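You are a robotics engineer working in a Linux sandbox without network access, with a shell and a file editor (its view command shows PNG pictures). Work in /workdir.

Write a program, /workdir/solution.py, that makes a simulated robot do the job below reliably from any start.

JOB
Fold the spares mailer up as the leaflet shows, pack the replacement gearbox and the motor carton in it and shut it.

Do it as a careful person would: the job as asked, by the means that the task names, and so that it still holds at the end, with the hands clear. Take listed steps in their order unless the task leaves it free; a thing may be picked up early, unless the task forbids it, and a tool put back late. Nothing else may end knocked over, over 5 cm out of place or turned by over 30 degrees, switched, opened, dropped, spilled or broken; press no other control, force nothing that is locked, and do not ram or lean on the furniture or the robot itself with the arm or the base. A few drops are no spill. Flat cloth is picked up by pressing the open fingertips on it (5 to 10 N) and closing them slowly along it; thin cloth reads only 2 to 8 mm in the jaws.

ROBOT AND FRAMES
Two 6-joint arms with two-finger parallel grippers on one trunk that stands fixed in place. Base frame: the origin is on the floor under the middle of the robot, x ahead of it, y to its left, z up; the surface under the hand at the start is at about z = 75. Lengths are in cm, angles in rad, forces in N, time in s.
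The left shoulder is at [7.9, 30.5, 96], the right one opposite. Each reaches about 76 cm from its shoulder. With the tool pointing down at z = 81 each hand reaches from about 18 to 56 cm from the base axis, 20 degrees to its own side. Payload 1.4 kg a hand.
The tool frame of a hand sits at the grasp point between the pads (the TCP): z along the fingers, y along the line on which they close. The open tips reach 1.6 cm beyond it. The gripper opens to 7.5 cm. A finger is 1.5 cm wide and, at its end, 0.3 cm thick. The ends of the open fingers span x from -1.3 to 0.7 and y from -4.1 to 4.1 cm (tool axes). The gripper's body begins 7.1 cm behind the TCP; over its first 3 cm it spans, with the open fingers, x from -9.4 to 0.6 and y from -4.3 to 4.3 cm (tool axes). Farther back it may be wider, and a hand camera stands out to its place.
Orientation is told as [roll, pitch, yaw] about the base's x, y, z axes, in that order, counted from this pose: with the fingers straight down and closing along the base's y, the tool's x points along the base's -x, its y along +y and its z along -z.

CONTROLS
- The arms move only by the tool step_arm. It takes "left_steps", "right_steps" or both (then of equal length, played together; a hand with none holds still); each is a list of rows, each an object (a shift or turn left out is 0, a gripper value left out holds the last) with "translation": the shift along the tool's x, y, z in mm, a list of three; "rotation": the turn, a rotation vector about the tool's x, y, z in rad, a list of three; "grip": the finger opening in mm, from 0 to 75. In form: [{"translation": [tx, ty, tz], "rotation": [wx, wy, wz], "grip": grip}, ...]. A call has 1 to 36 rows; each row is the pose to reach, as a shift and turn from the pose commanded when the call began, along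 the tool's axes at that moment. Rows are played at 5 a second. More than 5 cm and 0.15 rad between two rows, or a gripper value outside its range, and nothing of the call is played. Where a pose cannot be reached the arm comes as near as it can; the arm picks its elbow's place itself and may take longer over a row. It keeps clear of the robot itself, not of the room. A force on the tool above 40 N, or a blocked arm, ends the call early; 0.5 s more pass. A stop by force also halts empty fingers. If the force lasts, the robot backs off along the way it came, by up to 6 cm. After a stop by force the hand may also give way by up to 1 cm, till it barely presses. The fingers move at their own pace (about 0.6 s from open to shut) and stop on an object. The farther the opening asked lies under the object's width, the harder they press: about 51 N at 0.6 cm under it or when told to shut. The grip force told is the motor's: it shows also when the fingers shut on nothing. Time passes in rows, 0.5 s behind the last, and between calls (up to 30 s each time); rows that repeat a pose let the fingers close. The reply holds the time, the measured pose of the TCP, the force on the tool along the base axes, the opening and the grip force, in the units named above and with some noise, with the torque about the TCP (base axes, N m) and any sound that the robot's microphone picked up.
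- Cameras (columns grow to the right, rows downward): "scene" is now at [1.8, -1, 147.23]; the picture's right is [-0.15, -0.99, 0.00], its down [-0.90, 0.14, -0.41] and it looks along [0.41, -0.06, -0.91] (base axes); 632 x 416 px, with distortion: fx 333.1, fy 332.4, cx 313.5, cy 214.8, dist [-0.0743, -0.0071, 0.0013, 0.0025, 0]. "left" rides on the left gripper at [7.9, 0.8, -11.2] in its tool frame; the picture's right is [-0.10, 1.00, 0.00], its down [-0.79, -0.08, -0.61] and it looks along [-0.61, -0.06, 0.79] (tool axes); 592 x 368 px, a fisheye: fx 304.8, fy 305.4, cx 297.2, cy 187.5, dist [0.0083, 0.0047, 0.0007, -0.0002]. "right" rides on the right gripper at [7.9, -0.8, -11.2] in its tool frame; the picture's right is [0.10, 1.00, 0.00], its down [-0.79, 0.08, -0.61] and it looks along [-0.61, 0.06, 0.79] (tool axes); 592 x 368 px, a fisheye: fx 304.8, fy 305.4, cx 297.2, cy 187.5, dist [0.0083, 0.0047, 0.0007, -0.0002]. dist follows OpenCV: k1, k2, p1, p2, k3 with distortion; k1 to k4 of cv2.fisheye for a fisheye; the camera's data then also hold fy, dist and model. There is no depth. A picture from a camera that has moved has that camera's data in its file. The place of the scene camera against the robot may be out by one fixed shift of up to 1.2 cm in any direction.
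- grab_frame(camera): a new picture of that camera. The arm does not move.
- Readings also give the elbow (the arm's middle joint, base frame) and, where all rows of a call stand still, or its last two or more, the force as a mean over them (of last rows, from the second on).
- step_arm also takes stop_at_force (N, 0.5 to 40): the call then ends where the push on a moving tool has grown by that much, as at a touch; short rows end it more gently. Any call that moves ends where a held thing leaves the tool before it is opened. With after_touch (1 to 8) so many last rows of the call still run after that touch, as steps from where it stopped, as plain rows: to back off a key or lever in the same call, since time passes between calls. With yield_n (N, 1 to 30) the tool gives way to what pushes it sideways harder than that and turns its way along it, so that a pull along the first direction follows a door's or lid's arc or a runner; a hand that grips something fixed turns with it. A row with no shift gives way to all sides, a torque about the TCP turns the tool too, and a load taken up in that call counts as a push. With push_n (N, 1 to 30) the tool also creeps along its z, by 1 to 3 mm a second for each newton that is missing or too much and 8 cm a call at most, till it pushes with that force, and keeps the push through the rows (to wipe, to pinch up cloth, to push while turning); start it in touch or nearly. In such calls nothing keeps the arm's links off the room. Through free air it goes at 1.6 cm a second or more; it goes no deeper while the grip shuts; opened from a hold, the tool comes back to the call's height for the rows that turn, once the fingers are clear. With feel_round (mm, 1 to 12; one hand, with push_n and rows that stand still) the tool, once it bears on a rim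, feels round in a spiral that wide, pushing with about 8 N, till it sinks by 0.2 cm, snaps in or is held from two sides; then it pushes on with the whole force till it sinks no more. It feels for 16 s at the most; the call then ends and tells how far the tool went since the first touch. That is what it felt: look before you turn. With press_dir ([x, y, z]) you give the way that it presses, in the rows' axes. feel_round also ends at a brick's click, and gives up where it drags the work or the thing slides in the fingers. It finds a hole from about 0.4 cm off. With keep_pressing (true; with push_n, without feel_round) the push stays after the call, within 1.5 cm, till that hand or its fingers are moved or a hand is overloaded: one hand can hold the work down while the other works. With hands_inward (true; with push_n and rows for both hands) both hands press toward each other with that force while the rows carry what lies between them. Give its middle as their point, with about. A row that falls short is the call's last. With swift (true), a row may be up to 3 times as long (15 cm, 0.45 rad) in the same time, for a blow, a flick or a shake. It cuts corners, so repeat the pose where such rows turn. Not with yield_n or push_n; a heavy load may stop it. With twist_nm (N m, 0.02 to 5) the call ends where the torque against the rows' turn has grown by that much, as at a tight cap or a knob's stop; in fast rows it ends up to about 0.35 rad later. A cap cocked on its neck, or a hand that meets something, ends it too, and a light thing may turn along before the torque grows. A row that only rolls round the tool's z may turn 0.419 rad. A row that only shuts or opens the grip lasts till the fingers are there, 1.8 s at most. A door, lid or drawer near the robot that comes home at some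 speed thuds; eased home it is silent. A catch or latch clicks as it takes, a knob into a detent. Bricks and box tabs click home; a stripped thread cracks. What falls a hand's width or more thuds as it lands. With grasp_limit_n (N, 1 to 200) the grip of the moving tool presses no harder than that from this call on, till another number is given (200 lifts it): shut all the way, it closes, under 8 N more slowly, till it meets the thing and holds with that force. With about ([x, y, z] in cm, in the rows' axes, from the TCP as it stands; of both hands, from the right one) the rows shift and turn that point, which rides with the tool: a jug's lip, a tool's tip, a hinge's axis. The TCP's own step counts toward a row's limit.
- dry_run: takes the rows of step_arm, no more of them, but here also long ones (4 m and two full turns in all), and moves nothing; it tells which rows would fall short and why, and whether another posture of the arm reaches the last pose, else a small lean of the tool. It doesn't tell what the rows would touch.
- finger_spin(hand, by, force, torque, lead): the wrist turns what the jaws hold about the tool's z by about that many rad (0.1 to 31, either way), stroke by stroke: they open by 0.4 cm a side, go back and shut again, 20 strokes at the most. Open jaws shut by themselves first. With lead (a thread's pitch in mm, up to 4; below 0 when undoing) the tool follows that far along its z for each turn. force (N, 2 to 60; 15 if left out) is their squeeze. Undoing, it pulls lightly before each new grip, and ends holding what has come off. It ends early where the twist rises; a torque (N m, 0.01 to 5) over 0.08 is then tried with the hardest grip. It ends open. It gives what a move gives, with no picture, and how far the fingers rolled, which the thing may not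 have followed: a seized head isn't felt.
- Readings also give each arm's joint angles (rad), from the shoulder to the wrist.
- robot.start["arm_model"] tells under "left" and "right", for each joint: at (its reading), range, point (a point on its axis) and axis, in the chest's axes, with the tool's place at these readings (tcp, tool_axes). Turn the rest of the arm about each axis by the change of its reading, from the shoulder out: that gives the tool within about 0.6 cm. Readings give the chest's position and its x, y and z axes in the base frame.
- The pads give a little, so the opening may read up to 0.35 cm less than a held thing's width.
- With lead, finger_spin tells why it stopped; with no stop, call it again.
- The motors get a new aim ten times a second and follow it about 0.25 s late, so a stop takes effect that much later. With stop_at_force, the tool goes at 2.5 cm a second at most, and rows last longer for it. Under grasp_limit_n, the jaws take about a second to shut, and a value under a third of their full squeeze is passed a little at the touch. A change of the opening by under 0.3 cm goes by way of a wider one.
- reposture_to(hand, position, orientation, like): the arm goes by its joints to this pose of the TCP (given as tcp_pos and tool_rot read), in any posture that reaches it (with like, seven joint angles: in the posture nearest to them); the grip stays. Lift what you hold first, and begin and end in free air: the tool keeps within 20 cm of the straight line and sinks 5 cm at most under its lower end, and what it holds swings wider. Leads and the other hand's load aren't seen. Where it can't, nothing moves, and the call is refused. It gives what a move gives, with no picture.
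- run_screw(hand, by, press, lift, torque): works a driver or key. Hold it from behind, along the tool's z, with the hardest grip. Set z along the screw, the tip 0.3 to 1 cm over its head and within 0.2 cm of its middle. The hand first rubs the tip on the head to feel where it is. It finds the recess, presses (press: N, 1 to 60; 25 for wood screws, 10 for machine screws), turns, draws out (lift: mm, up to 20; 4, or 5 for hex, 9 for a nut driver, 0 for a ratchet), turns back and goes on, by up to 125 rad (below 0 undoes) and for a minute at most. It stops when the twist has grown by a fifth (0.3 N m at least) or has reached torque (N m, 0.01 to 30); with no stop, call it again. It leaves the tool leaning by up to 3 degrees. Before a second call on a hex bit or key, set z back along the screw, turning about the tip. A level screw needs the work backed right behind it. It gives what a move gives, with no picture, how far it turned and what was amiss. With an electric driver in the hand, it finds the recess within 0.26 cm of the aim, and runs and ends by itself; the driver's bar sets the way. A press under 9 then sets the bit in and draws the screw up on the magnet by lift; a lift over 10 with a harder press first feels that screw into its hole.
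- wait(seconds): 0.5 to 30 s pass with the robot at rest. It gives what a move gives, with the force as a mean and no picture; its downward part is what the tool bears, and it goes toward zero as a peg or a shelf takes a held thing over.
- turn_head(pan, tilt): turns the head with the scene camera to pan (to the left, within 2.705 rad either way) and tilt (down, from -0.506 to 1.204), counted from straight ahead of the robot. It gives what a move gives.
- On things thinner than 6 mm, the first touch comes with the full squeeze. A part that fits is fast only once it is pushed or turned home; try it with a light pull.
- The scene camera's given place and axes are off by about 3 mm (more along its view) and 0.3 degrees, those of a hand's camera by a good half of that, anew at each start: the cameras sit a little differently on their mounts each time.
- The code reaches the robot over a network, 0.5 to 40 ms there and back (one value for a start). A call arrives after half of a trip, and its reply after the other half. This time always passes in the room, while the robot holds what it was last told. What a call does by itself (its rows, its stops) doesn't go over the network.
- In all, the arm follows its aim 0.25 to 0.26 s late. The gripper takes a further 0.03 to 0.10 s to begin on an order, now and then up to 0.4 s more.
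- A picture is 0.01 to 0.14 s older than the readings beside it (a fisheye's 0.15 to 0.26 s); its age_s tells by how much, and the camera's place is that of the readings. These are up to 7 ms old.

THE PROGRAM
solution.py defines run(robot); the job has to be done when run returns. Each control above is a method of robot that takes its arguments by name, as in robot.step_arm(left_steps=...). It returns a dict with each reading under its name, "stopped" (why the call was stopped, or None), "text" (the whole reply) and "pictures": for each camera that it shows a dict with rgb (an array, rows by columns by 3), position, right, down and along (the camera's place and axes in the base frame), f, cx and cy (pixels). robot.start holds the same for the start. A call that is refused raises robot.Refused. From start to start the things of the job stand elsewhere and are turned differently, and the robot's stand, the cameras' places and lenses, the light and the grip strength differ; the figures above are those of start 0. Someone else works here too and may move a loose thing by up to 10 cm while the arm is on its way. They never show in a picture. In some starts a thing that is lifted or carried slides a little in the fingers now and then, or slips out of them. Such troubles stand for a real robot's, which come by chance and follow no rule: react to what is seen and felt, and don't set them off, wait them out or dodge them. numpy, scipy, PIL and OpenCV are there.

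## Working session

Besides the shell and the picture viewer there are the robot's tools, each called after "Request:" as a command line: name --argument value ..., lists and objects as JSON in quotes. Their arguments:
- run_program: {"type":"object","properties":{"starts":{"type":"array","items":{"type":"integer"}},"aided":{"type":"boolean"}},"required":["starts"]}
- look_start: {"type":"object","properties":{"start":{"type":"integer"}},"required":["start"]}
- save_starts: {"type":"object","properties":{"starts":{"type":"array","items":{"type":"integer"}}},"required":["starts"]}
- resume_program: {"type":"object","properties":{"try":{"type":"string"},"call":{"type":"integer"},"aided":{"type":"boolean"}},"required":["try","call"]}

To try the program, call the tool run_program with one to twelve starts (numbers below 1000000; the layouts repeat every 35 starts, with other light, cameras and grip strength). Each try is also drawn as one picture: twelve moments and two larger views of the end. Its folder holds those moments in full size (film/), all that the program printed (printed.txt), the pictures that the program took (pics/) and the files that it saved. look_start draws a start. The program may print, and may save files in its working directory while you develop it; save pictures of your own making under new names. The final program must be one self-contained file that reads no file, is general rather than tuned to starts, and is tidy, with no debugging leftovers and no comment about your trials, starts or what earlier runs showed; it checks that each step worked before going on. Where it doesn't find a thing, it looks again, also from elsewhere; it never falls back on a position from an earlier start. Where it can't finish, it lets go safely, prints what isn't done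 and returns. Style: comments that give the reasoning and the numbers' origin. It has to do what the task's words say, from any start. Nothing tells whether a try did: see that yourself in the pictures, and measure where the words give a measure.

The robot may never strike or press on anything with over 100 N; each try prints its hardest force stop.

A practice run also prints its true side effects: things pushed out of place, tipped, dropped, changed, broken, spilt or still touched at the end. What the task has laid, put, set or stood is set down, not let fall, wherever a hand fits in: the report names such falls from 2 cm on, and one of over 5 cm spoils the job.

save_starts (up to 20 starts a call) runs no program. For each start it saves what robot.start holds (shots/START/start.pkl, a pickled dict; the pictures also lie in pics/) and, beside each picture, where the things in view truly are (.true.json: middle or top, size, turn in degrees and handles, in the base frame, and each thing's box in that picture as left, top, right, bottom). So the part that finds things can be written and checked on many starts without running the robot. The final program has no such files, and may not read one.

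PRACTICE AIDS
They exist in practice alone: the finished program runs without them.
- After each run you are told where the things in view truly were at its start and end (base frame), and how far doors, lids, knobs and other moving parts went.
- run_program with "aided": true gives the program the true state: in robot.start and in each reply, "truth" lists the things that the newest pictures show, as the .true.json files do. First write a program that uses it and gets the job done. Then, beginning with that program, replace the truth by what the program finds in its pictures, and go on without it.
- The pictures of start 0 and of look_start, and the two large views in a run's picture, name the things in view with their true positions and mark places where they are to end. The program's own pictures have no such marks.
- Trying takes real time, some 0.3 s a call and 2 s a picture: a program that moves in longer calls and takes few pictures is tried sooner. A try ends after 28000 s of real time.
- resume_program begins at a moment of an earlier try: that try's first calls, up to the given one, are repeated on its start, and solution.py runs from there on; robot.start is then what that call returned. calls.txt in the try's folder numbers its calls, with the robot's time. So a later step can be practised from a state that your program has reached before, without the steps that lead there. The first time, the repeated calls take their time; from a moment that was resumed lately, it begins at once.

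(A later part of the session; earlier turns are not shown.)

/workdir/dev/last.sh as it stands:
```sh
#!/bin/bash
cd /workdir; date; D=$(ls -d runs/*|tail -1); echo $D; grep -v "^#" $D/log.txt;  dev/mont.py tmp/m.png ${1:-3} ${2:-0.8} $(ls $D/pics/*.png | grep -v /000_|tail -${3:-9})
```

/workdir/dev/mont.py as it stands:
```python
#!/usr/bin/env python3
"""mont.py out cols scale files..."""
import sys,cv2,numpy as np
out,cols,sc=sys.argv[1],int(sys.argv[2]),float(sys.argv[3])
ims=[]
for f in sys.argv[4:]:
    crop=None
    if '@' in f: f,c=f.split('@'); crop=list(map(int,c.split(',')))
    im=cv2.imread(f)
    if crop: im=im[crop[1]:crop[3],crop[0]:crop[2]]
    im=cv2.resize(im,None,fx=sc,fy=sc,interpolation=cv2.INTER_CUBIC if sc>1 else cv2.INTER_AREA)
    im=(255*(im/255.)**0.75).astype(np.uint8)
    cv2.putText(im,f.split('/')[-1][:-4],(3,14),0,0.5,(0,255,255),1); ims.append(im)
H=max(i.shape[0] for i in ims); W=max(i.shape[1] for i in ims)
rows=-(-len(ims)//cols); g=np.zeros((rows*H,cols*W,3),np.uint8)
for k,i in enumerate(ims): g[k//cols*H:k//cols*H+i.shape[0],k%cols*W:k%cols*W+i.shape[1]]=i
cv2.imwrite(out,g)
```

Request:
run_program --starts '[24]' --aided true

```text
start 24: the program ran to its end; ended at 95 s after 54 calls; force stops 0; side effects: spares box front is still touched; picture: runs/024_start24/film.png
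truly, at the start (base frame, cm): spares mailer middle [37.6, -1.3, 75.1], turned -107.0 degrees; replacement gearbox middle [55.8, 15.9, 76.0], turned 77.0 degrees; spares mailer inside top [38.0, -1.4, 75.3], turned -107.0 degrees; motor carton middle [53.0, -25.1, 76.0], turned 6.0 degrees; spares mailer right inner wall middle [32.2, -18.7, 75.1], turned to -0.0 degrees (shut 90.0, open 0.0); spares mailer left inner wall middle [43.0, 16.2, 75.1], turned to -0.0 degrees (shut 90.0, open 0.0); clipboard middle [45.5, 71.0, 75.9], turned -84.0 degrees; spares mailer left front ear middle [33.6, 11.0, 75.1], turned to -0.0 degrees (shut 90.0, open 0.0); spares mailer right wall top middle [33.2, -15.7, 75.1], turned to -0.0 degrees (shut 90.0, open 0.0); spares mailer left wall top middle [42.1, 13.1, 75.1], turned to -0.0 degrees (shut 90.0, open 0.0); packing box middle [-7.0, 63.0, 79.0], turned 3.0 degrees; spares mailer left outer wall middle [41.1, 10.0, 75.1], turned to -0.0 degrees (shut 90.0, open 0.0); spares mailer right outer wall middle [34.1, -12.6, 75.1], turned to -0.0 degrees (shut 90.0, open 0.0); packing box lid middle [-7.5, 72.0, 89.0], turned to 105.0 degrees (shut 0.0, open 120.0); spares mailer right back ear middle [41.6, -13.5, 75.1], turned to 0.0 degrees (shut 90.0, open 0.0)
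truly, at the end (base frame, cm): spares mailer middle [37.6, 1.2, 75.1], turned -174.0 degrees; replacement gearbox middle [57.4, 15.7, 76.0], turned 100.0 degrees; spares mailer inside top [37.6, 0.8, 75.3], turned -174.0 degrees; motor carton middle [53.0, -25.1, 76.0], turned 6.0 degrees; spares mailer front wall middle [36.7, 8.7, 75.1], turned to 0.0 degrees (shut 90.0, open 0.0); spares mailer left lid wing middle [49.0, -12.7, 75.2], turned to 0.3 degrees (shut 90.0, open 0.0); spares mailer lid middle [39.2, -13.8, 75.2], turned to -0.1 degrees (shut 90.0, open 0.0); spares mailer tuck flap middle [40.0, -20.8, 75.2], turned to 0.0 degrees (shut 90.0, open 0.0); spares mailer right front ear middle [26.3, 7.4, 75.2], turned to 0.4 degrees (shut 90.0, open 0.0); spares mailer left front ear middle [47.2, 9.7, 75.2], turned to 0.1 degrees (shut 90.0, open 0.0); spares mailer left back ear middle [48.8, -5.1, 75.2], turned to 0.7 degrees (shut 90.0, open 0.0); spares mailer right outer wall middle [25.8, -0.1, 75.2], turned to 0.3 degrees (shut 90.0, open 0.0); spares mailer back wall middle [38.4, -6.4, 75.2], turned to 0.0 degrees (shut 90.0, open 0.0); spares mailer left outer wall middle [49.3, 2.5, 75.2], turned to 0.2 degrees (shut 90.0, open 0.0); spares mailer right wall top middle [22.6, -0.5, 75.2], turned to 0.0 degrees (shut 90.0, open 0.0); spares mailer right back ear middle [28.0, -7.4, 75.2], turned to 0.6 degrees (shut 90.0, open 0.0)
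truly, parts that move: spares mailer right inner wall turns from 90 (shut) to 0 (open) degrees: -0 at the start, -0 to -0 on the way, 0 at the end; spares mailer left inner wall turns from 90 (shut) to 0 (open) degrees: -0 at the start, -0 to 0.1 on the way, 0.1 at the end; spares mailer left front ear turns from 90 (shut) to 0 (open) degrees: -0 at the start, -0 to 0.1 on the way, 0.1 at the end; spares mailer right wall top turns from 90 (shut) to 0 (open) degrees: -0 at the start, -0 to -0 on the way, 0 at the end; spares mailer left wall top turns from 90 (shut) to 0 (open) degrees: -0 at the start, -0 to 0.1 on the way, 0 at the end; spares mailer left outer wall turns from 90 (shut) to 0 (open) degrees: -0 at the start, -0 to 0.3 on the way, 0.2 at the end; spares mailer right outer wall turns from 90 (shut) to 0 (open) degrees: -0 at the start, -0 to 0.4 on the way, 0.3 at the end; packing box lid turns from 0 (shut) to 120 (open) degrees: 105 at the start, 105 to 105 on the way, 105 at the end
```

```bash
cd /workdir && dev/last.sh 3 0.8 9
```

```text
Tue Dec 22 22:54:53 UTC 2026
runs/024_start24
5.6 swing: L[6.2 7.5 0.5]F[-0.1 -0.2 -9.2] R[ 6.2 -9.4  0.2]F[ 0.  -0.  -7.5] | M[37.6, -1.3, 75.1] -107.0 tilt0 
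11.2 swing: L[12.4 -4.   0.5]F[ 0.  -4.1 -9. ] R[7.6 3.3 0.2]F[-1.8  3.1 -8.3] | M[37.4, 1.0, 75.1] -164.0 tilt0 
12.3 swing: L[12.3 -3.8  4.1]F[0.4 0.4 1.6] R[7.9 3.3 3.9]F[0.2 0.2 2.1] | M[37.5, 1.0, 75.2] -164.0 tilt0 
14.9 swing: L[ 9.6 -0.9  0.4]F[-0.2 -0.1 -9.2] R[11.4  1.2  0.2]F[-0.1 -0.2 -7.8] | M[37.5, 1.0, 75.1] -164.0 tilt0 
17.9 swing: L[ 9.6 -5.   0.5]F[ -1.3  -5.3 -10.2] R[9.7 3.5 0.2]F[-2.6  2.5 -7.9] | M[37.4, 1.6, 75.2] -173.0 tilt0 
19.0 swing: L[ 9.5 -4.9  4.2]F[ 0.3 -0.2  1.6] R[9.8 3.6 3.9]F[-0.2  0.2  1.8] | M[37.4, 1.6, 75.2] -173.0 tilt0 
26.7 butt: L[10.1  2.2  0.2]F[-15.1   0.3  -6.5] R[ 2.1  3.  -0.1]F[ -7.4  -0.1 -20.9] | M[37.4, 1.5, 75.1] -173.0 tilt0 
32.5 lift: L[9.8 2.1 1.7]F[-16.1   0.9   2.1] R[ 2.2  3.  -0.1]F[ -7.8  -0.2 -21.1] | M[37.4, 1.5, 75.1] -173.0 tilt0 F=14
35.2 let go: L[12.   2.7  1.9]F[0.1 0.  0.8] R[ 2.4  2.9 -0. ]F[ -1.3  -0.4 -15.4] | M[37.4, 1.4, 75.1] -173.0 tilt0 
37.8 around: L[7.2 3.3 2.3]F[-2.3 -0.9 -1.6] R[ 2.4  2.9 -0. ]F[ -1.7  -0.5 -15.8] | M[37.4, 1.3, 75.1] -174.0 tilt0 
40.7 pinch: L[7.1 3.  2.3]F[ 0. -0.  0.] R[30.   0.2 10.3]F[-0.6 -0.3 -0.5] | M[37.4, 1.3, 75.2] -174.0 tilt0 
44.7 140: L[13.8  2.9  0.6]F[ 1.5 -0.4 -1.3] R[29.9  0.2 10.3]F[-0.7 -0.3 -0.6] | M[37.4, 1.3, 75.2] -174.0 tilt0 
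48.4 tilt: L[7.7 3.6 1.9]F[-1.  -0.1 -0.5] R[30.1 -0.   5.3]F[-1.1 -0.5 -1. ] | M[37.4, 1.3, 75.2] -174.0 tilt0 
49.8 under: L[7.8 3.5 1.9]F[-1.5 -0.1 -1.2] R[22.1  0.   1. ]F[-0.4 -0.6  0. ] | M[37.4, 1.3, 75.2] -174.0 tilt0 
51.7 off: L[8.4 4.3 7.2]F[0.8 0.4 1.4] R[22.1  0.1  1. ]F[-0.3 -0.7  0.1] | M[37.4, 1.3, 75.2] -174.0 tilt0 
55.0 pin: L[1.1 0.4 0.2]F[ -2.2  -0.3 -17.3] R[21.8 -0.3  1. ]F[-0.5 -0.7 -0.1] | M[37.4, 1.3, 75.1] -174.0 tilt0 
62.6 118: L[1.  0.4 0.2]F[ -2.   -0.2 -17. ] R[-3.4 -0.1 15.6]F[ 0.1 -0.  -0.6] | M[37.4, 1.3, 75.1] -174.0 tilt0 
65.9 back: L[1.  0.4 0.2]F[ -2.   -0.3 -17. ] R[11.  -0.   4.1]F[ 0.2  0.2 -0.3] | M[37.4, 1.3, 75.1] -174.0 tilt0 
69.1 stop: L[5.4 0.1 0.6]F[-2.  -0.5 -1.1] R[11.  -0.   4.1]F[-0.3  0.1 -0.5] | M[37.5, 1.2, 75.1] -174.0 tilt0 
74.7 140: L[5.4 0.1 0.6]F[-2.3 -0.4 -1.3] R[-0.4  0.1  4.1]F[-0.1  0.3 -0.6] | M[37.5, 1.2, 75.1] -174.0 tilt0 
78.0 off: L[24.   0.2 11.7]F[ 0.9 -0.2  1.8] R[19.9  4.3  7.8]F[ 1.1 -0.1  0.7] | M[37.5, 1.2, 75.1] -174.0 tilt0 
83.3 pinch: L[24.   0.2 11.7]F[ 0.9 -0.1  1.9] R[-5.7  2.6  4. ]F[-0.1 -0.2 -0.9] | M[37.5, 1.2, 75.1] -174.0 tilt0 
86.7 turned: L[24.   0.2 11.8]F[ 0.9 -0.1  1.9] R[3.6 1.4 3.8]F[-0.   0.1 -0.2] | M[37.5, 1.2, 75.1] -174.0 tilt0 
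   ! 95.4 ["left hand out of reach, approached as far as the arm can: row 16 (row 16: the arm would meet the robot's body; short by 1.0 cm and 0.035 rad)"]
a move was cut short
```

View /workdir/tmp/m.png

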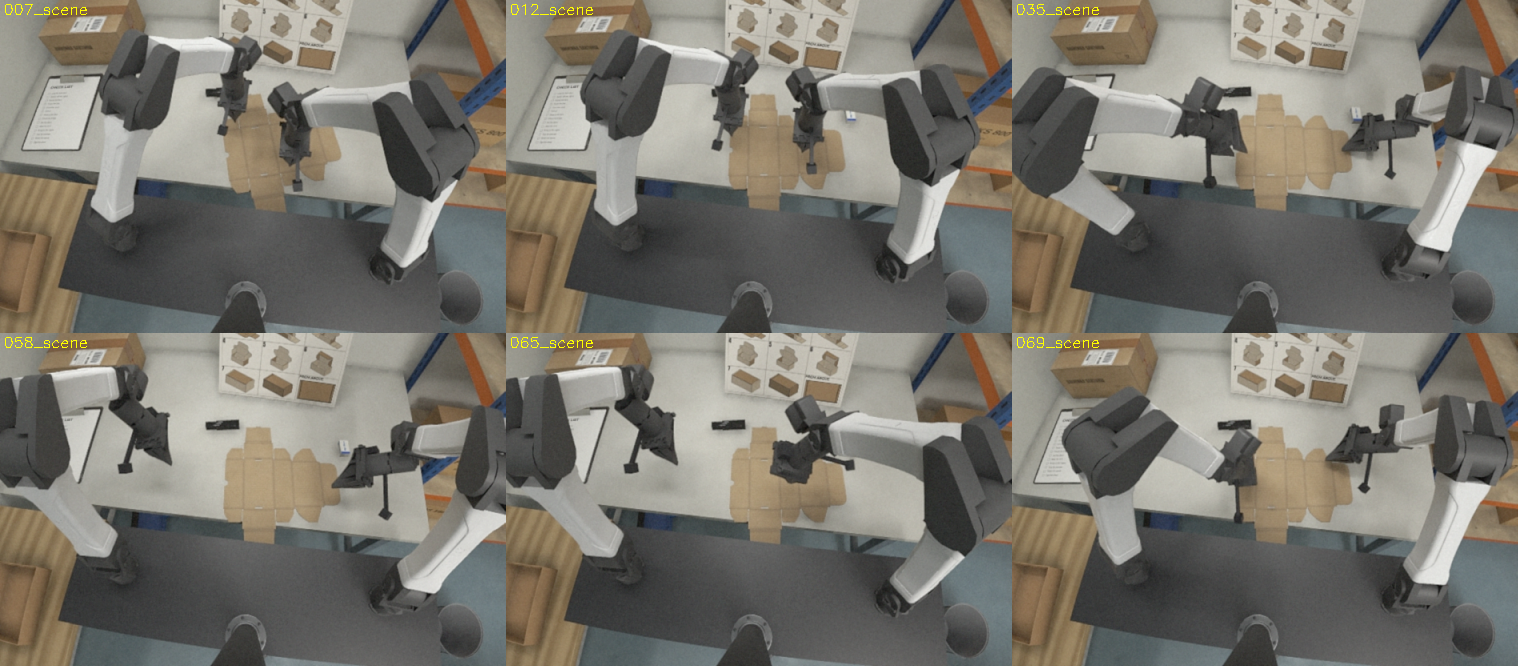

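```bash
cd /workdir && cat src/p1.py
```

```text
"""Fold a roll-end mailer, pack the gearbox and the motor carton in it and shut it.

Lengths are in cm and in the base frame unless said otherwise.
"""
import cv2
import numpy as np
from scipy.spatial.transform import Rotation

TABLE = 75.0                        # height of the table top, from the task
UP = np.array([0.0, 0.0, 1.0])
HANDS = ("left", "right")
SIGN = {"left": 1, "right": -1}     # the side of the base's y axis that an arm is on
OTHER = {"left": "right", "right": "left"}


class Failed(Exception):
    """A step could not be done; the text says which."""


def unit(v):
    v = np.asarray(v, float)
    return v / np.linalg.norm(v, axis=-1, keepdims=True)


def turn(vector):
    """The matrix of a rotation vector."""
    return cv2.Rodrigues(np.asarray(vector, float))[0]


def turn_of(matrix):
    """The rotation vector of a matrix."""
    return Rotation.from_matrix(matrix).as_rotvec()


def about_z(angle):
    return turn([0, 0, angle])


def wrap(angle, period=2 * np.pi):
    return (angle + period / 2) % period - period / 2


def cosd(degrees):
    return np.cos(np.radians(degrees))


def sind(degrees):
    return np.sin(np.radians(degrees))


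# ------------------------------------------------------------------------------------ arms

# Link lengths and joint ranges are those of robot.start["arm_model"].
SHOULDER = np.array([6.0, 30.0, 96.0])
SHOULDER_OFFSET, UPPER_ARM, FOREARM, ELBOW_OFFSET, WRIST_LINK = 2.0, 26.4, 24.5, 6.0, 7.4
WRIST_IN_TOOL = np.array([-4.4, 0.0, -16.63])
JOINT_LOW = np.array([-2.58, -1.536, 0.035, -1.536, 0.035, -2.059])
JOINT_HIGH = np.array([3.019, 2.059, 3.054, 1.536, 3.106, 2.059])
STIFFNESS = np.array([80, 80, 80, 10, 10, 10]) * 100.0   # N cm/rad: joint torque over joint lag
TOOL_DOWN = np.diag([-1.0, 1.0, -1.0])
CAMERA_IN_TOOL = np.array([7.9, 0.0, -11.2])
PLATE = (18.5, 87.5)                # a hand camera must be ahead of this x or above this z (by dry_run)
TIP = np.array([0.0, 0.0, 1.3])     # where the shut fingertips touch, in the tool frame


def forward(hand, q):
    """The fingertips' place and the tool's axes, and each joint's place and axis."""
    s = SIGN[hand]
    shoulder = SHOULDER * [1, s, 1]
    plane = about_z(-s * q[0])
    pivot = shoulder + plane[:, 0] * SHOULDER_OFFSET
    elbow = pivot + plane @ turn([0, q[1], 0]) @ [0, 0, UPPER_ARM]
    fore = plane @ turn([0, q[1] + q[2] - np.pi / 2, 0])
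    knuckle = elbow + fore @ [FOREARM, 0, ELBOW_OFFSET]
    link = fore @ turn([0, q[3] - np.pi / 2, 0])
    wrist = knuckle - link[:, 2] * WRIST_LINK
    flange = link @ turn([s * (q[4] - np.pi / 2), 0, 0])
    axes = flange @ about_z(s * q[5]) @ TOOL_DOWN
    places = np.array([shoulder, pivot, elbow, knuckle, wrist, wrist])
    spins = np.array([-s * UP, plane[:, 1], plane[:, 1], plane[:, 1], s * link[:, 0], s * flange[:, 2]])
    return wrist + axes @ (TIP - WRIST_IN_TOOL), axes, places, spins


def inverse(hand, tip, axes):
    """The joint angles for a pose, and the room (rad) left to the nearest limit."""
    s = SIGN[hand]
    wrist = tip + axes @ (WRIST_IN_TOOL - TIP) - SHOULDER * [1, s, 1]
    bearing = np.arctan2(wrist[1], wrist[0])
    local = about_z(-bearing) @ axes @ TOOL_DOWN
    pitch = np.arctan2(local[0, 2], local[2, 2])
    roll = -np.arcsin(np.clip(local[1, 2], -1, 1))
    spin = np.arctan2(local[1, 0], local[1, 1])
    out = np.hypot(wrist[0], wrist[1]) - SHOULDER_OFFSET + WRIST_LINK * np.sin(pitch)
    up = wrist[2] + WRIST_LINK * np.cos(pitch)
    fore, span = np.hypot(FOREARM, ELBOW_OFFSET), np.hypot(out, up)
    bend = np.arccos(np.clip((span ** 2 - UPPER_ARM ** 2 - fore ** 2) / (2 * UPPER_ARM * fore), -1, 1))
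    lift = np.arctan2(out, up) - np.arctan2(fore * np.sin(bend), UPPER_ARM + fore * np.cos(bend))
    elbow = bend + np.arctan2(ELBOW_OFFSET, FOREARM)
    q = np.array([-s * bearing, lift, elbow, pitch + np.pi - lift - elbow, np.pi / 2 + s * roll, s * spin])
    return q, min((q - JOINT_LOW).min(), (JOINT_HIGH - q).min(), (UPPER_ARM + fore - span) / 10)


class Pose:
    """The point between the fingertips, the tool's axes, the opening and the force (N) to exert."""

    def __init__(self, tip, axes, grip=0.0, force=(0, 0, 0)):
        self.tip, self.axes, self.grip, self.force = np.asarray(tip, float), axes, grip, np.asarray(force, float)

    def shifted(self, by):
        return Pose(self.tip + by, self.axes, self.grip, self.force)

    def raised(self, by):
        return self.shifted(by * UP)

    def backed(self, by):
        """Drawn back along the fingers."""
        return self.shifted(-by * self.axes[:, 2])

    def gripping(self, grip):
        return Pose(self.tip, self.axes, grip, self.force)

    def pushing(self, force):
        return Pose(self.tip, self.axes, self.grip, force * np.ones(3))

    def toward(self, other, share):
        swing = turn(share * turn_of(other.axes @ self.axes.T))
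        return Pose(self.tip + share * (other.tip - self.tip), swing @ self.axes, other.grip,
                    self.force + share * (other.force - self.force))


class Arms:
    """Moves the hands to true poses; `error(hand, q)` tells how the truth differs from the readings."""

    def __init__(self, robot, error):
        self.robot, self.error, self.reply = robot, error, robot.start
        self.sent = {hand: self.reading(hand) for hand in HANDS}
        self.aim = {hand: self.pose(hand) for hand in HANDS}

    def joints(self, hand):
        return np.delete(np.array(self.reply[hand + "_joint angles"], float), 2)  # the third is a dummy

    def width(self, hand):
        return self.reply[hand + "_width"]

    def reading(self, hand):
        axes = Rotation.from_euler("xyz", self.reply[hand + "_tool_rot"]).as_matrix() @ TOOL_DOWN
        return Pose(self.reply[hand + "_tcp_pos"] + axes @ TIP, axes, self.width(hand))

    def pose(self, hand):
        """Where the hand truly is."""
        read, off = self.reading(hand), self.error(hand, self.joints(hand))
        return Pose(read.tip + off[:3], turn(off[3:]) @ read.axes, read.grip)

    def order(self, hand, pose):
        """The pose to command so that the hand truly comes to `pose`."""
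        asked = pose
        for _ in range(2):
            off = self.error(hand, inverse(hand, asked.tip, asked.axes)[0])
            asked = Pose(pose.tip - off[:3], turn(-off[3:]) @ pose.axes, pose.grip)
        if pose.force.any():
            # The joints are springs: lead each by the torque that the force asks of it.
            q = inverse(hand, asked.tip, asked.axes)[0]
            tip, _, places, spins = forward(hand, q)
            lead = np.cross(spins, tip - places) @ pose.force / STIFFNESS
            asked = Pose(*forward(hand, q + lead)[:2], pose.grip)
        return asked

    def exerted(self, hand):
        """The force at the fingertips, from how far the joints lag; friction blurs each lag alike."""
        q, sent = self.joints(hand), self.sent[hand]
        tip, _, places, spins = forward(hand, q)
        lag = inverse(hand, sent.tip, sent.axes)[0] - q
        return np.linalg.lstsq(np.cross(spins, tip - places) / STIFFNESS[:, None], lag, rcond=None)[0]

    def room(self, hand, pose):
        """How far a pose is from the joints' ends (rad) and from the robot's own plate (dm)."""
        asked = self.order(hand, pose)
        camera = asked.tip + asked.axes @ (CAMERA_IN_TOOL - TIP)
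        plate = min(max(camera[0] - PLATE[0], camera[2] - PLATE[1]), asked.tip[0] - PLATE[0] + 1.5) / 10
        return min(inverse(hand, asked.tip, asked.axes)[1], plate)

    def move(self, paths, speed=20.0, settle=0, **options):
        """Take each hand named in `paths` through its poses at `speed` cm/s, in step with the other."""
        paths = {hand: [path] if isinstance(path, Pose) else list(path) for hand, path in paths.items()}
        rows = {hand: [self.aim[hand]] for hand in paths}
        for leg in range(max(map(len, paths.values()))):
            ends = {hand: (rows[hand][-1], path[min(leg, len(path) - 1)]) for hand, path in paths.items()}
            # Five rows are played a second, and a row may turn by 0.15 rad at most.
            asked = [(self.order(hand, a), self.order(hand, b)) for hand, (a, b) in ends.items()]
            count = int(np.ceil(max(max(np.linalg.norm(b.tip - a.tip) / (speed / 5),
                                        np.linalg.norm(turn_of(b.axes @ a.axes.T)) / 0.125, 1)
                                    for a, b in asked)))
            for a, b in ends.values():
                if b.tip[2] < TABLE + 0.8:      # land at 2.5 cm/s, or the touch is a blow
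                    count = max(count, int(np.ceil((a.tip[2] - b.tip[2]) / 0.51)))
            for hand, (a, b) in ends.items():
                rows[hand] += [a.toward(b, (k + 1) / count) for k in range(count)]
        rows = {hand: poses[1:] + poses[-1:] * settle for hand, poses in rows.items()}
        for first in range(0, len(next(iter(rows.values()))), 36):
            self._play({hand: poses[first:first + 36] for hand, poses in rows.items()}, options)
        return self.reply

    def _play(self, rows, options):
        steps, orders = {}, {}
        for hand, poses in rows.items():
            origin = self.sent[hand]
            orders[hand] = [self.order(hand, pose) for pose in poses]
            steps[hand + "_steps"] = [
                {"translation": (10 * (origin.axes.T @ (p.tip - p.axes @ TIP - origin.tip) + TIP)).tolist(),
                 "rotation": turn_of(origin.axes.T @ p.axes).tolist(),
                 "grip": float(np.clip(10 * p.grip, 0, 75))} for p in orders[hand]]
        self.reply = self.robot.step_arm(**steps, **options)
        for hand in rows:
            self.sent[hand], self.aim[hand] = orders[hand][-1], rows[hand][-1]
        if self.reply["stopped"] or "out of reach" in self.reply["text"]:
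            for hand in rows:
                self.sent[hand], self.aim[hand] = self.reading(hand), self.pose(hand)
            raise Failed("a move was cut short")
```

```bash
cd /workdir && cat src/p3.py
```

```text
# ------------------------------------------------------------------------------------ the job

class Side:
    """Poses for one hand, told along the mailer's edges from the middle of its base.

    u runs toward the hand's own side, v toward the robot and z up from the table, so the
    same numbers serve both hands.
    """

    def __init__(self, hand, place):
        axes = about_z(wrap(place[2], np.pi / 2))
        self.origin = np.array([place[0], place[1], TABLE])
        self.u, self.v = SIGN[hand] * axes[:, 1], -axes[:, 0]

    def lean(self, out=0.0, back=0.0, spin=0.0):
        """At rest the fingers point down and close along u, with the camera toward the robot.

        In degrees: `spin` turns the camera toward the hand's own side, then the wrist leans
        `back` toward the robot and `out` to its own side.
        """
        plane = sind(out) * self.u + cosd(out) * UP
        across = cosd(out) * self.u - sind(out) * UP
        along = -(cosd(back) * plane + sind(back) * self.v)
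        camera = cosd(spin) * (cosd(back) * self.v - sind(back) * plane) + sind(spin) * across
        return np.column_stack([camera, np.cross(along, camera), along])

    def __call__(self, u, v, z, out=0.0, back=0.0, grip=0.0, spin=0.0):
        return Pose(self.origin + u * self.u + v * self.v + z * UP, self.lean(out, back, spin), grip)


class Crease:
    """A crease through `point`, whose flap points along `flat` at 0 degrees and along `square` at 90."""

    def __init__(self, point, flat, square):
        self.point, self.flat, self.square = point, flat, square

    def along(self, angle):
        return cosd(angle) * self.flat + sind(angle) * self.square

    def at(self, angle, radius):
        return self.point + radius * self.along(angle)

    def polar(self, point):
        a, b = (point - self.point) @ self.flat, (point - self.point) @ self.square
        return (np.degrees(np.arctan2(b, a)) + 90) % 360 - 90, np.hypot(a, b)


class Job:
    def __init__(self, arms, eyes):
        self.arms, self.eyes, self.move = arms, eyes, arms.move

    def side(self, hand):
        return Side(hand, self.eyes.place)

    def lid_hand(self):
        return "left" if np.cos(self.eyes.place[2]) > 0 else "right"

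    def press(self, pin, force=15):
        return [pin.raised(1.5), pin, pin.pushing(-force * UP)]

    def lift_off(self, hand, by=2):
        pose = self.arms.aim[hand].pushing(0)
        return [pose, pose.raised(by)]

    def crank(self, hand, crease, radius, goal, force, leans, inward=0.25, step=20):
        """Push a flap round its crease, each step from where the finger has got to; gives the angle.

        `leans` lists angles with the lean of the hand there. The flap gives way at about `force`.
        """
        side, leans = self.side(hand), np.array(leans, float)
        for _ in range(int(220 / step)):
            angle, reach = crease.polar(self.arms.pose(hand).tip)
            push = self.arms.exerted(hand) @ crease.along(angle + 90)
            note(f'  crank {angle:.0f} {reach:.1f} {push:.1f}', 2)
            if angle > goal - 3 or push > 1.5 * force + 3:
                break
            push = max(push, 0.0)
            reach += np.clip(radius - reach, -0.3, 0.3)
            path = []
            for a in np.linspace(angle, min(angle + step, goal), 3)[1:]:
                lean = [np.interp(a, leans[:, 0], column) for column in leans[:, 1:].T]
                path.append(Pose(crease.at(a, reach), side.lean(*lean), 0,
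                                 push * crease.along(a + 90) - inward * min(push, force) * crease.along(a)))
            self.move({hand: path}, 15)
        return angle

    def uncrank(self, hand, crease, rest, leans):
        """The poses that let a flap spring back to `rest` behind the finger."""
        side, leans = self.side(hand), np.array(leans, float)
        angle, reach = crease.polar(self.arms.pose(hand).tip)
        return [Pose(crease.at(a, reach), side.lean(*[np.interp(a, leans[:, 0], c) for c in leans[:, 1:].T]))
                for a in np.linspace(angle, rest, 6)[1:]]

    def start_crease(self, work, hinge, length, v, lift):
        """Bend a flat flap by friction on its edge; `lift` is the force that bends its crease."""
        w, hold = self.side(work), OTHER[work]
        pin, edge = self.arms.aim[hold], w(hinge + length + 0.1, v, 0)
        crease = Crease(w(hinge, v, 0).tip, w.u, UP)
        beside = edge.shifted(w.u)
        butt = 5 + 2.6 * lift
        self.move({work: beside.raised(1.5)}, settle=1)
        self.move({work: [beside, beside.pushing(-4 * UP), edge.pushing(-4 * UP - 4 * w.u), edge.pushing(-6 * UP - butt * w.u)],
                   hold: [pin.pushing(-22 * UP)] * 3 + [pin.pushing(-22 * UP + butt / 2 * w.u)]}, 8); note('butt')
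        for _ in range(7):
            angle, reach = crease.polar(self.arms.pose(work).tip)
            if angle > 50 or reach < length - 1.2:
                break
            a = angle + 14
            self.move({work: Pose(crease.at(a, reach), edge.axes, 0, (lift + 1) * crease.along(a + 90) - butt * crease.along(a))}, 5); note('  lift', 2)
        note('lift')
        self.move({work: [Pose(crease.at(angle - 10, reach), edge.axes), Pose(crease.at(angle - 25, reach + 0.3), edge.axes), w(hinge + length + 1.5, v, 2, 10)], hold: pin}, 10); note('let go')

    def get_under(self, work, edge, v, back=10):
        w = self.side(work)
        self.move({work: [w(edge + 1.5, v, 1.5, 45, back), w(edge + 1, v, 0.5, 45, back), w(edge - 1.3, v, 0.5, 45, back)]}, 10); note('under')

    def front_wall(self):
        hold = self.lid_hand()
        work = OTHER[hold]
        w, h = self.side(work), self.side(hold)
        self.move({hold: [h(5, 2.5, 8, 45, 10)] + self.press(h(2, 2.5, 0.3, 45, 10)), work: w(12, 2.5, 6)})
        self.start_crease(work, 4.65, 5.85, 2.5, 4.2)

        def held(angle, shift=0.0, v=3.0):
            return w(4.65 + shift + 3.3 * cosd(angle), v, 0.1 + 3.3 * sind(angle), 90 - angle, 15)
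        grasp = held(42).gripping(4)
        self.move({work: [grasp.shifted(4.5 * w.u).raised(1), grasp.shifted(4 * w.u).raised(-0.3), grasp.raised(-0.3), grasp]}); note('around')
        self.move({work: [held(42)], hold: self.lift_off(hold) + [h(30, 0, 10, 55, 10)]}); note('pinch')
        self.move({work: [held(a, (a - 42) / 8).pushing(-4 * UP) for a in (60, 80, 100, 120, 146)]}, settle=1); note('140')
        self.move({work: [held(a, (a - 42) / 8).pushing(-2 * UP) for a in (120, 100, 80, 60, 45)], hold: [h(30, 0, 5, 55, 10)]}); note('tilt')
        self.move({hold: [h(27, 0, 1.2, 55, 10), h(22, 0, 1.2, 55, 10)]}); note('under')
        self.move({work: [held(62), held(62).gripping(4), held(62).gripping(4).backed(5)]}); note('off')

    def back_wall(self):
        work = self.lid_hand()
        hold = OTHER[work]
        w, h = self.side(work), self.side(hold)
        pin = h(0.5, 0, 0.3, 30, 10)
        self.move({hold: [pin.backed(10), pin.backed(3), pin, pin.pushing(-15 * UP)]}); note('pin')
        crease = Crease(w(4.65, 0, 0).tip, w.u, UP)
        leans = [(10, 55, 10), (60, 55, 10), (120, 15, 10)]
        self.crank(work, crease, 17.5, 118, 1.4, leans, 0, 15); note('118')
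        self.move({work: self.uncrank(work, crease, 45, leans) + [w(18, 0, 6, 65, 10), w(11, 0, 4, 65, 10)]}); note('back')
        self.move({hold: [pin, pin.backed(9), h(13, 0, 8, 50, 10), h(9, 0, 1.5, 50, 10), h(5.2, 0, 0.6, 50, 10)]}); note('stop')
        leans = [(50, 65, 10), (90, 50, 10), (140, 15, 10)]
        self.crank(work, crease, 6.5, 142, 3.6, leans, 0.45); note('140')
        self.move({work: self.uncrank(work, crease, 55, leans) + [w(20, 4, 8, 50, 10)], hold: [self.arms.aim[hold]] * 4 + [h(10, 0, 3, 50, 10), h(24, 0, 12, 20)]}); note('off')

    def face_robot(self):
        hand = self.lid_hand()
        h = self.side(hand)
        grasp = h(-5.5, 2.5, 3.8, -5, 25, 3.5)
        self.move({hand: [h(18, 6, 18, 20, 10), h(10, 10, 24, 0, 25), h(-5, 8, 18, 0, 30), grasp.backed(5), grasp]})
        self.move({hand: grasp.gripping(0)}, settle=1); note('pinch')
        centre, goal = h.origin, np.array([42, 0, TABLE])
        swing = wrap(-np.pi / 2 - self.eyes.place[2])
        path = [Pose(centre + k * (goal - centre) + about_z(k * swing) @ (grasp.tip - centre), about_z(k * swing) @ grasp.axes) for k in np.linspace(0, 1, 5)[1:]]
        self.move({hand: path}, settle=2); note('turned')
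        self.move({hand: [path[-1].gripping(3.5)] * 2 + [path[-1].gripping(3.5).backed(6)]})

    def pin(self, hold):
        h = self.side(hold)
        pin = h(5.5, 0, 0.3, 15, 28)
        return [pin.backed(14), pin.backed(2), pin, pin.pushing(-18 * UP)]

    def ears(self, work):
        hold = OTHER[work]
        w = self.side(work)
        self.move({work: w(20, 0, 10, 30, 20)})
        self.move({hold: self.pin(hold), work: [w(20, 0, 10, 30, 20), w(17, -7.5, 3, 50, 20)]}); note('pin')
        for end, leans in ((-1, [(0, 50, 20, 0), (45, 50, 25, 0), (90, 45, 35, 0), (140, 35, 40, 0)]), (1, [(0, 25, 42, 0), (45, 25, 35, 0), (90, 25, 25, 0), (115, 25, 15, 15), (140, 25, 5, 35)])):
            crease = Crease(w(8.49, end * 5.1, 2.2).tip, w.u, -end * w.v)
            self.move({work: [w(15, end * 7.5, 2.5, *leans[0][1:3]), Pose(crease.at(-35, 3.3), w.lean(*leans[0][1:])), Pose(crease.at(10, 3.2), w.lean(*leans[0][1:]))]})
            self.crank(work, crease, 3.2, 140, 2.3, leans, 0.25, 30); note('ear')
            self.move({work: self.uncrank(work, crease, 50, leans) + [w(15, end * 2, 2.5, 30, 35)]}); note('out')
        self.move({work: w(20, 2, 6, 10, 15)})

    def side_wall(self, work):
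        hold = OTHER[work]
        w = self.side(work)
        self.start_crease(work, 15, 6.05, 2, 2); self.get_under(work, 21.2, 0)
        crease = Crease(w(15, 0, 0).tip, w.u, UP)
        leans = [(30, 45, 15), (95, 25, 25), (160, 15, 25)]
        self.crank(work, crease, 4.8, 160, 2.6, leans); note('curl')
        grasp = w(15, 0, 4, 0, 25, 5.5)
        self.move({work: self.uncrank(work, crease, 70, leans) + [w(17, 1, 8, 10, 25), grasp.backed(4.5), grasp]}, 15); note('around')
        self.move({work: grasp.gripping(0)}, settle=1)
        lifted = lambda a: w(8.83 + 6 * cosd(a + 3) - 3.3 * sind(a / 4), 0, 6 * sind(a + 3) + 3.6, -a / 4, 28).pushing(UP * a / 60)
        self.move({work: [lifted(a) for a in (20, 40, 62)]}, 8); note('raise')

        def astride(angle, radius, out, grip, push=0.0):
            pose = w(8.83 + radius * cosd(angle) - grip / 2 * cosd(out), 0.5, radius * sind(angle) + grip / 2 * sind(out), out, 30, grip)
            return pose.pushing(-push * w.u)
        free = lifted(30).gripping(5).pushing(0)
        self.move({work: [lifted(30), free, free, free.backed(5).gripping(7.5), astride(10, 6, 50, 7.5).backed(4), astride(10, 5, 55, 7.5)]}, 15); note('astride')
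        self.move({work: [astride(30, 4.6, 55, 7.5), astride(60, 4.2, 55, 7.5, 2), astride(88, 4, 55, 7.5, 3.5)]}, 6); note('up')
        self.move({work: [astride(88, 4, 50, 5, 3.5), astride(88, 3.8, 30, 4.3, 3.5)]}, 5); note('in')
        self.move({work: [astride(88, 3.5, 15, 3.5, 3), astride(88, 3.2, 5, 2, 3)]}, 5); note('in')
        self.move({work: [astride(88, 3, 0, 0.9, 1).gripping(0)]}, 5, settle=3); note('squeeze')
        self.move({work: [astride(88, 3, 0, 0.9).gripping(3.5)] * 2 + [astride(88, 3, 0, 0.9).gripping(3.5).backed(6)]}); note('off')

    def swing(self, goal):
        """Slide the flat blank toward the place `goal` with a fingertip of each hand."""
        place = self.eyes.place
        swing = np.clip(1.35 * wrap(goal[2] - place[2]), -1.3, 1.3)
        middle = lambda p: np.array([p[0], p[1], TABLE + 0.3]) + about_z(p[2]) @ [0, 1, 0]
        start, end = middle(place), middle([goal[0], goal[1], place[2] + swing])
        paths = {}
        for hand in HANDS:
            def on_blank(k):
                tip = start + k * (end - start) + about_z((k - 0.5) * swing) @ [0, 10.5 * SIGN[hand], 0]
                poses = [Pose(tip, Side(hand, [0, 0, 0])(0, 0, 0, out, back).axes) for out, back in ((0, 10), (0, 0), (5, 15), (10, 20), (15, 30))]
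                return next((p for p in poses if self.arms.room(hand, p) > 0.1), poses[0])
            path = [on_blank(k) for k in np.linspace(0, 1, 5)]
            drag = lambda a, b: DRAG * unit(b.tip - a.tip) - PRESS * UP
            paths[hand] = [path[0].raised(5), path[0].raised(1.5), path[0], path[0].pushing(-PRESS * UP)], [b.pushing(drag(a, b)) for a, b in zip(path, path[1:])]
        for k, speed in enumerate((15, 4)):
            self.move({hand: paths[hand][k] for hand in HANDS}, speed); note('swing')
        self.move({hand: [self.arms.pose(hand).gripping(0).pushing(-2 * UP), self.arms.pose(hand).gripping(0).raised(4)] for hand in HANDS})
        note('swing')
PRESS, DRAG = 8, 4
```

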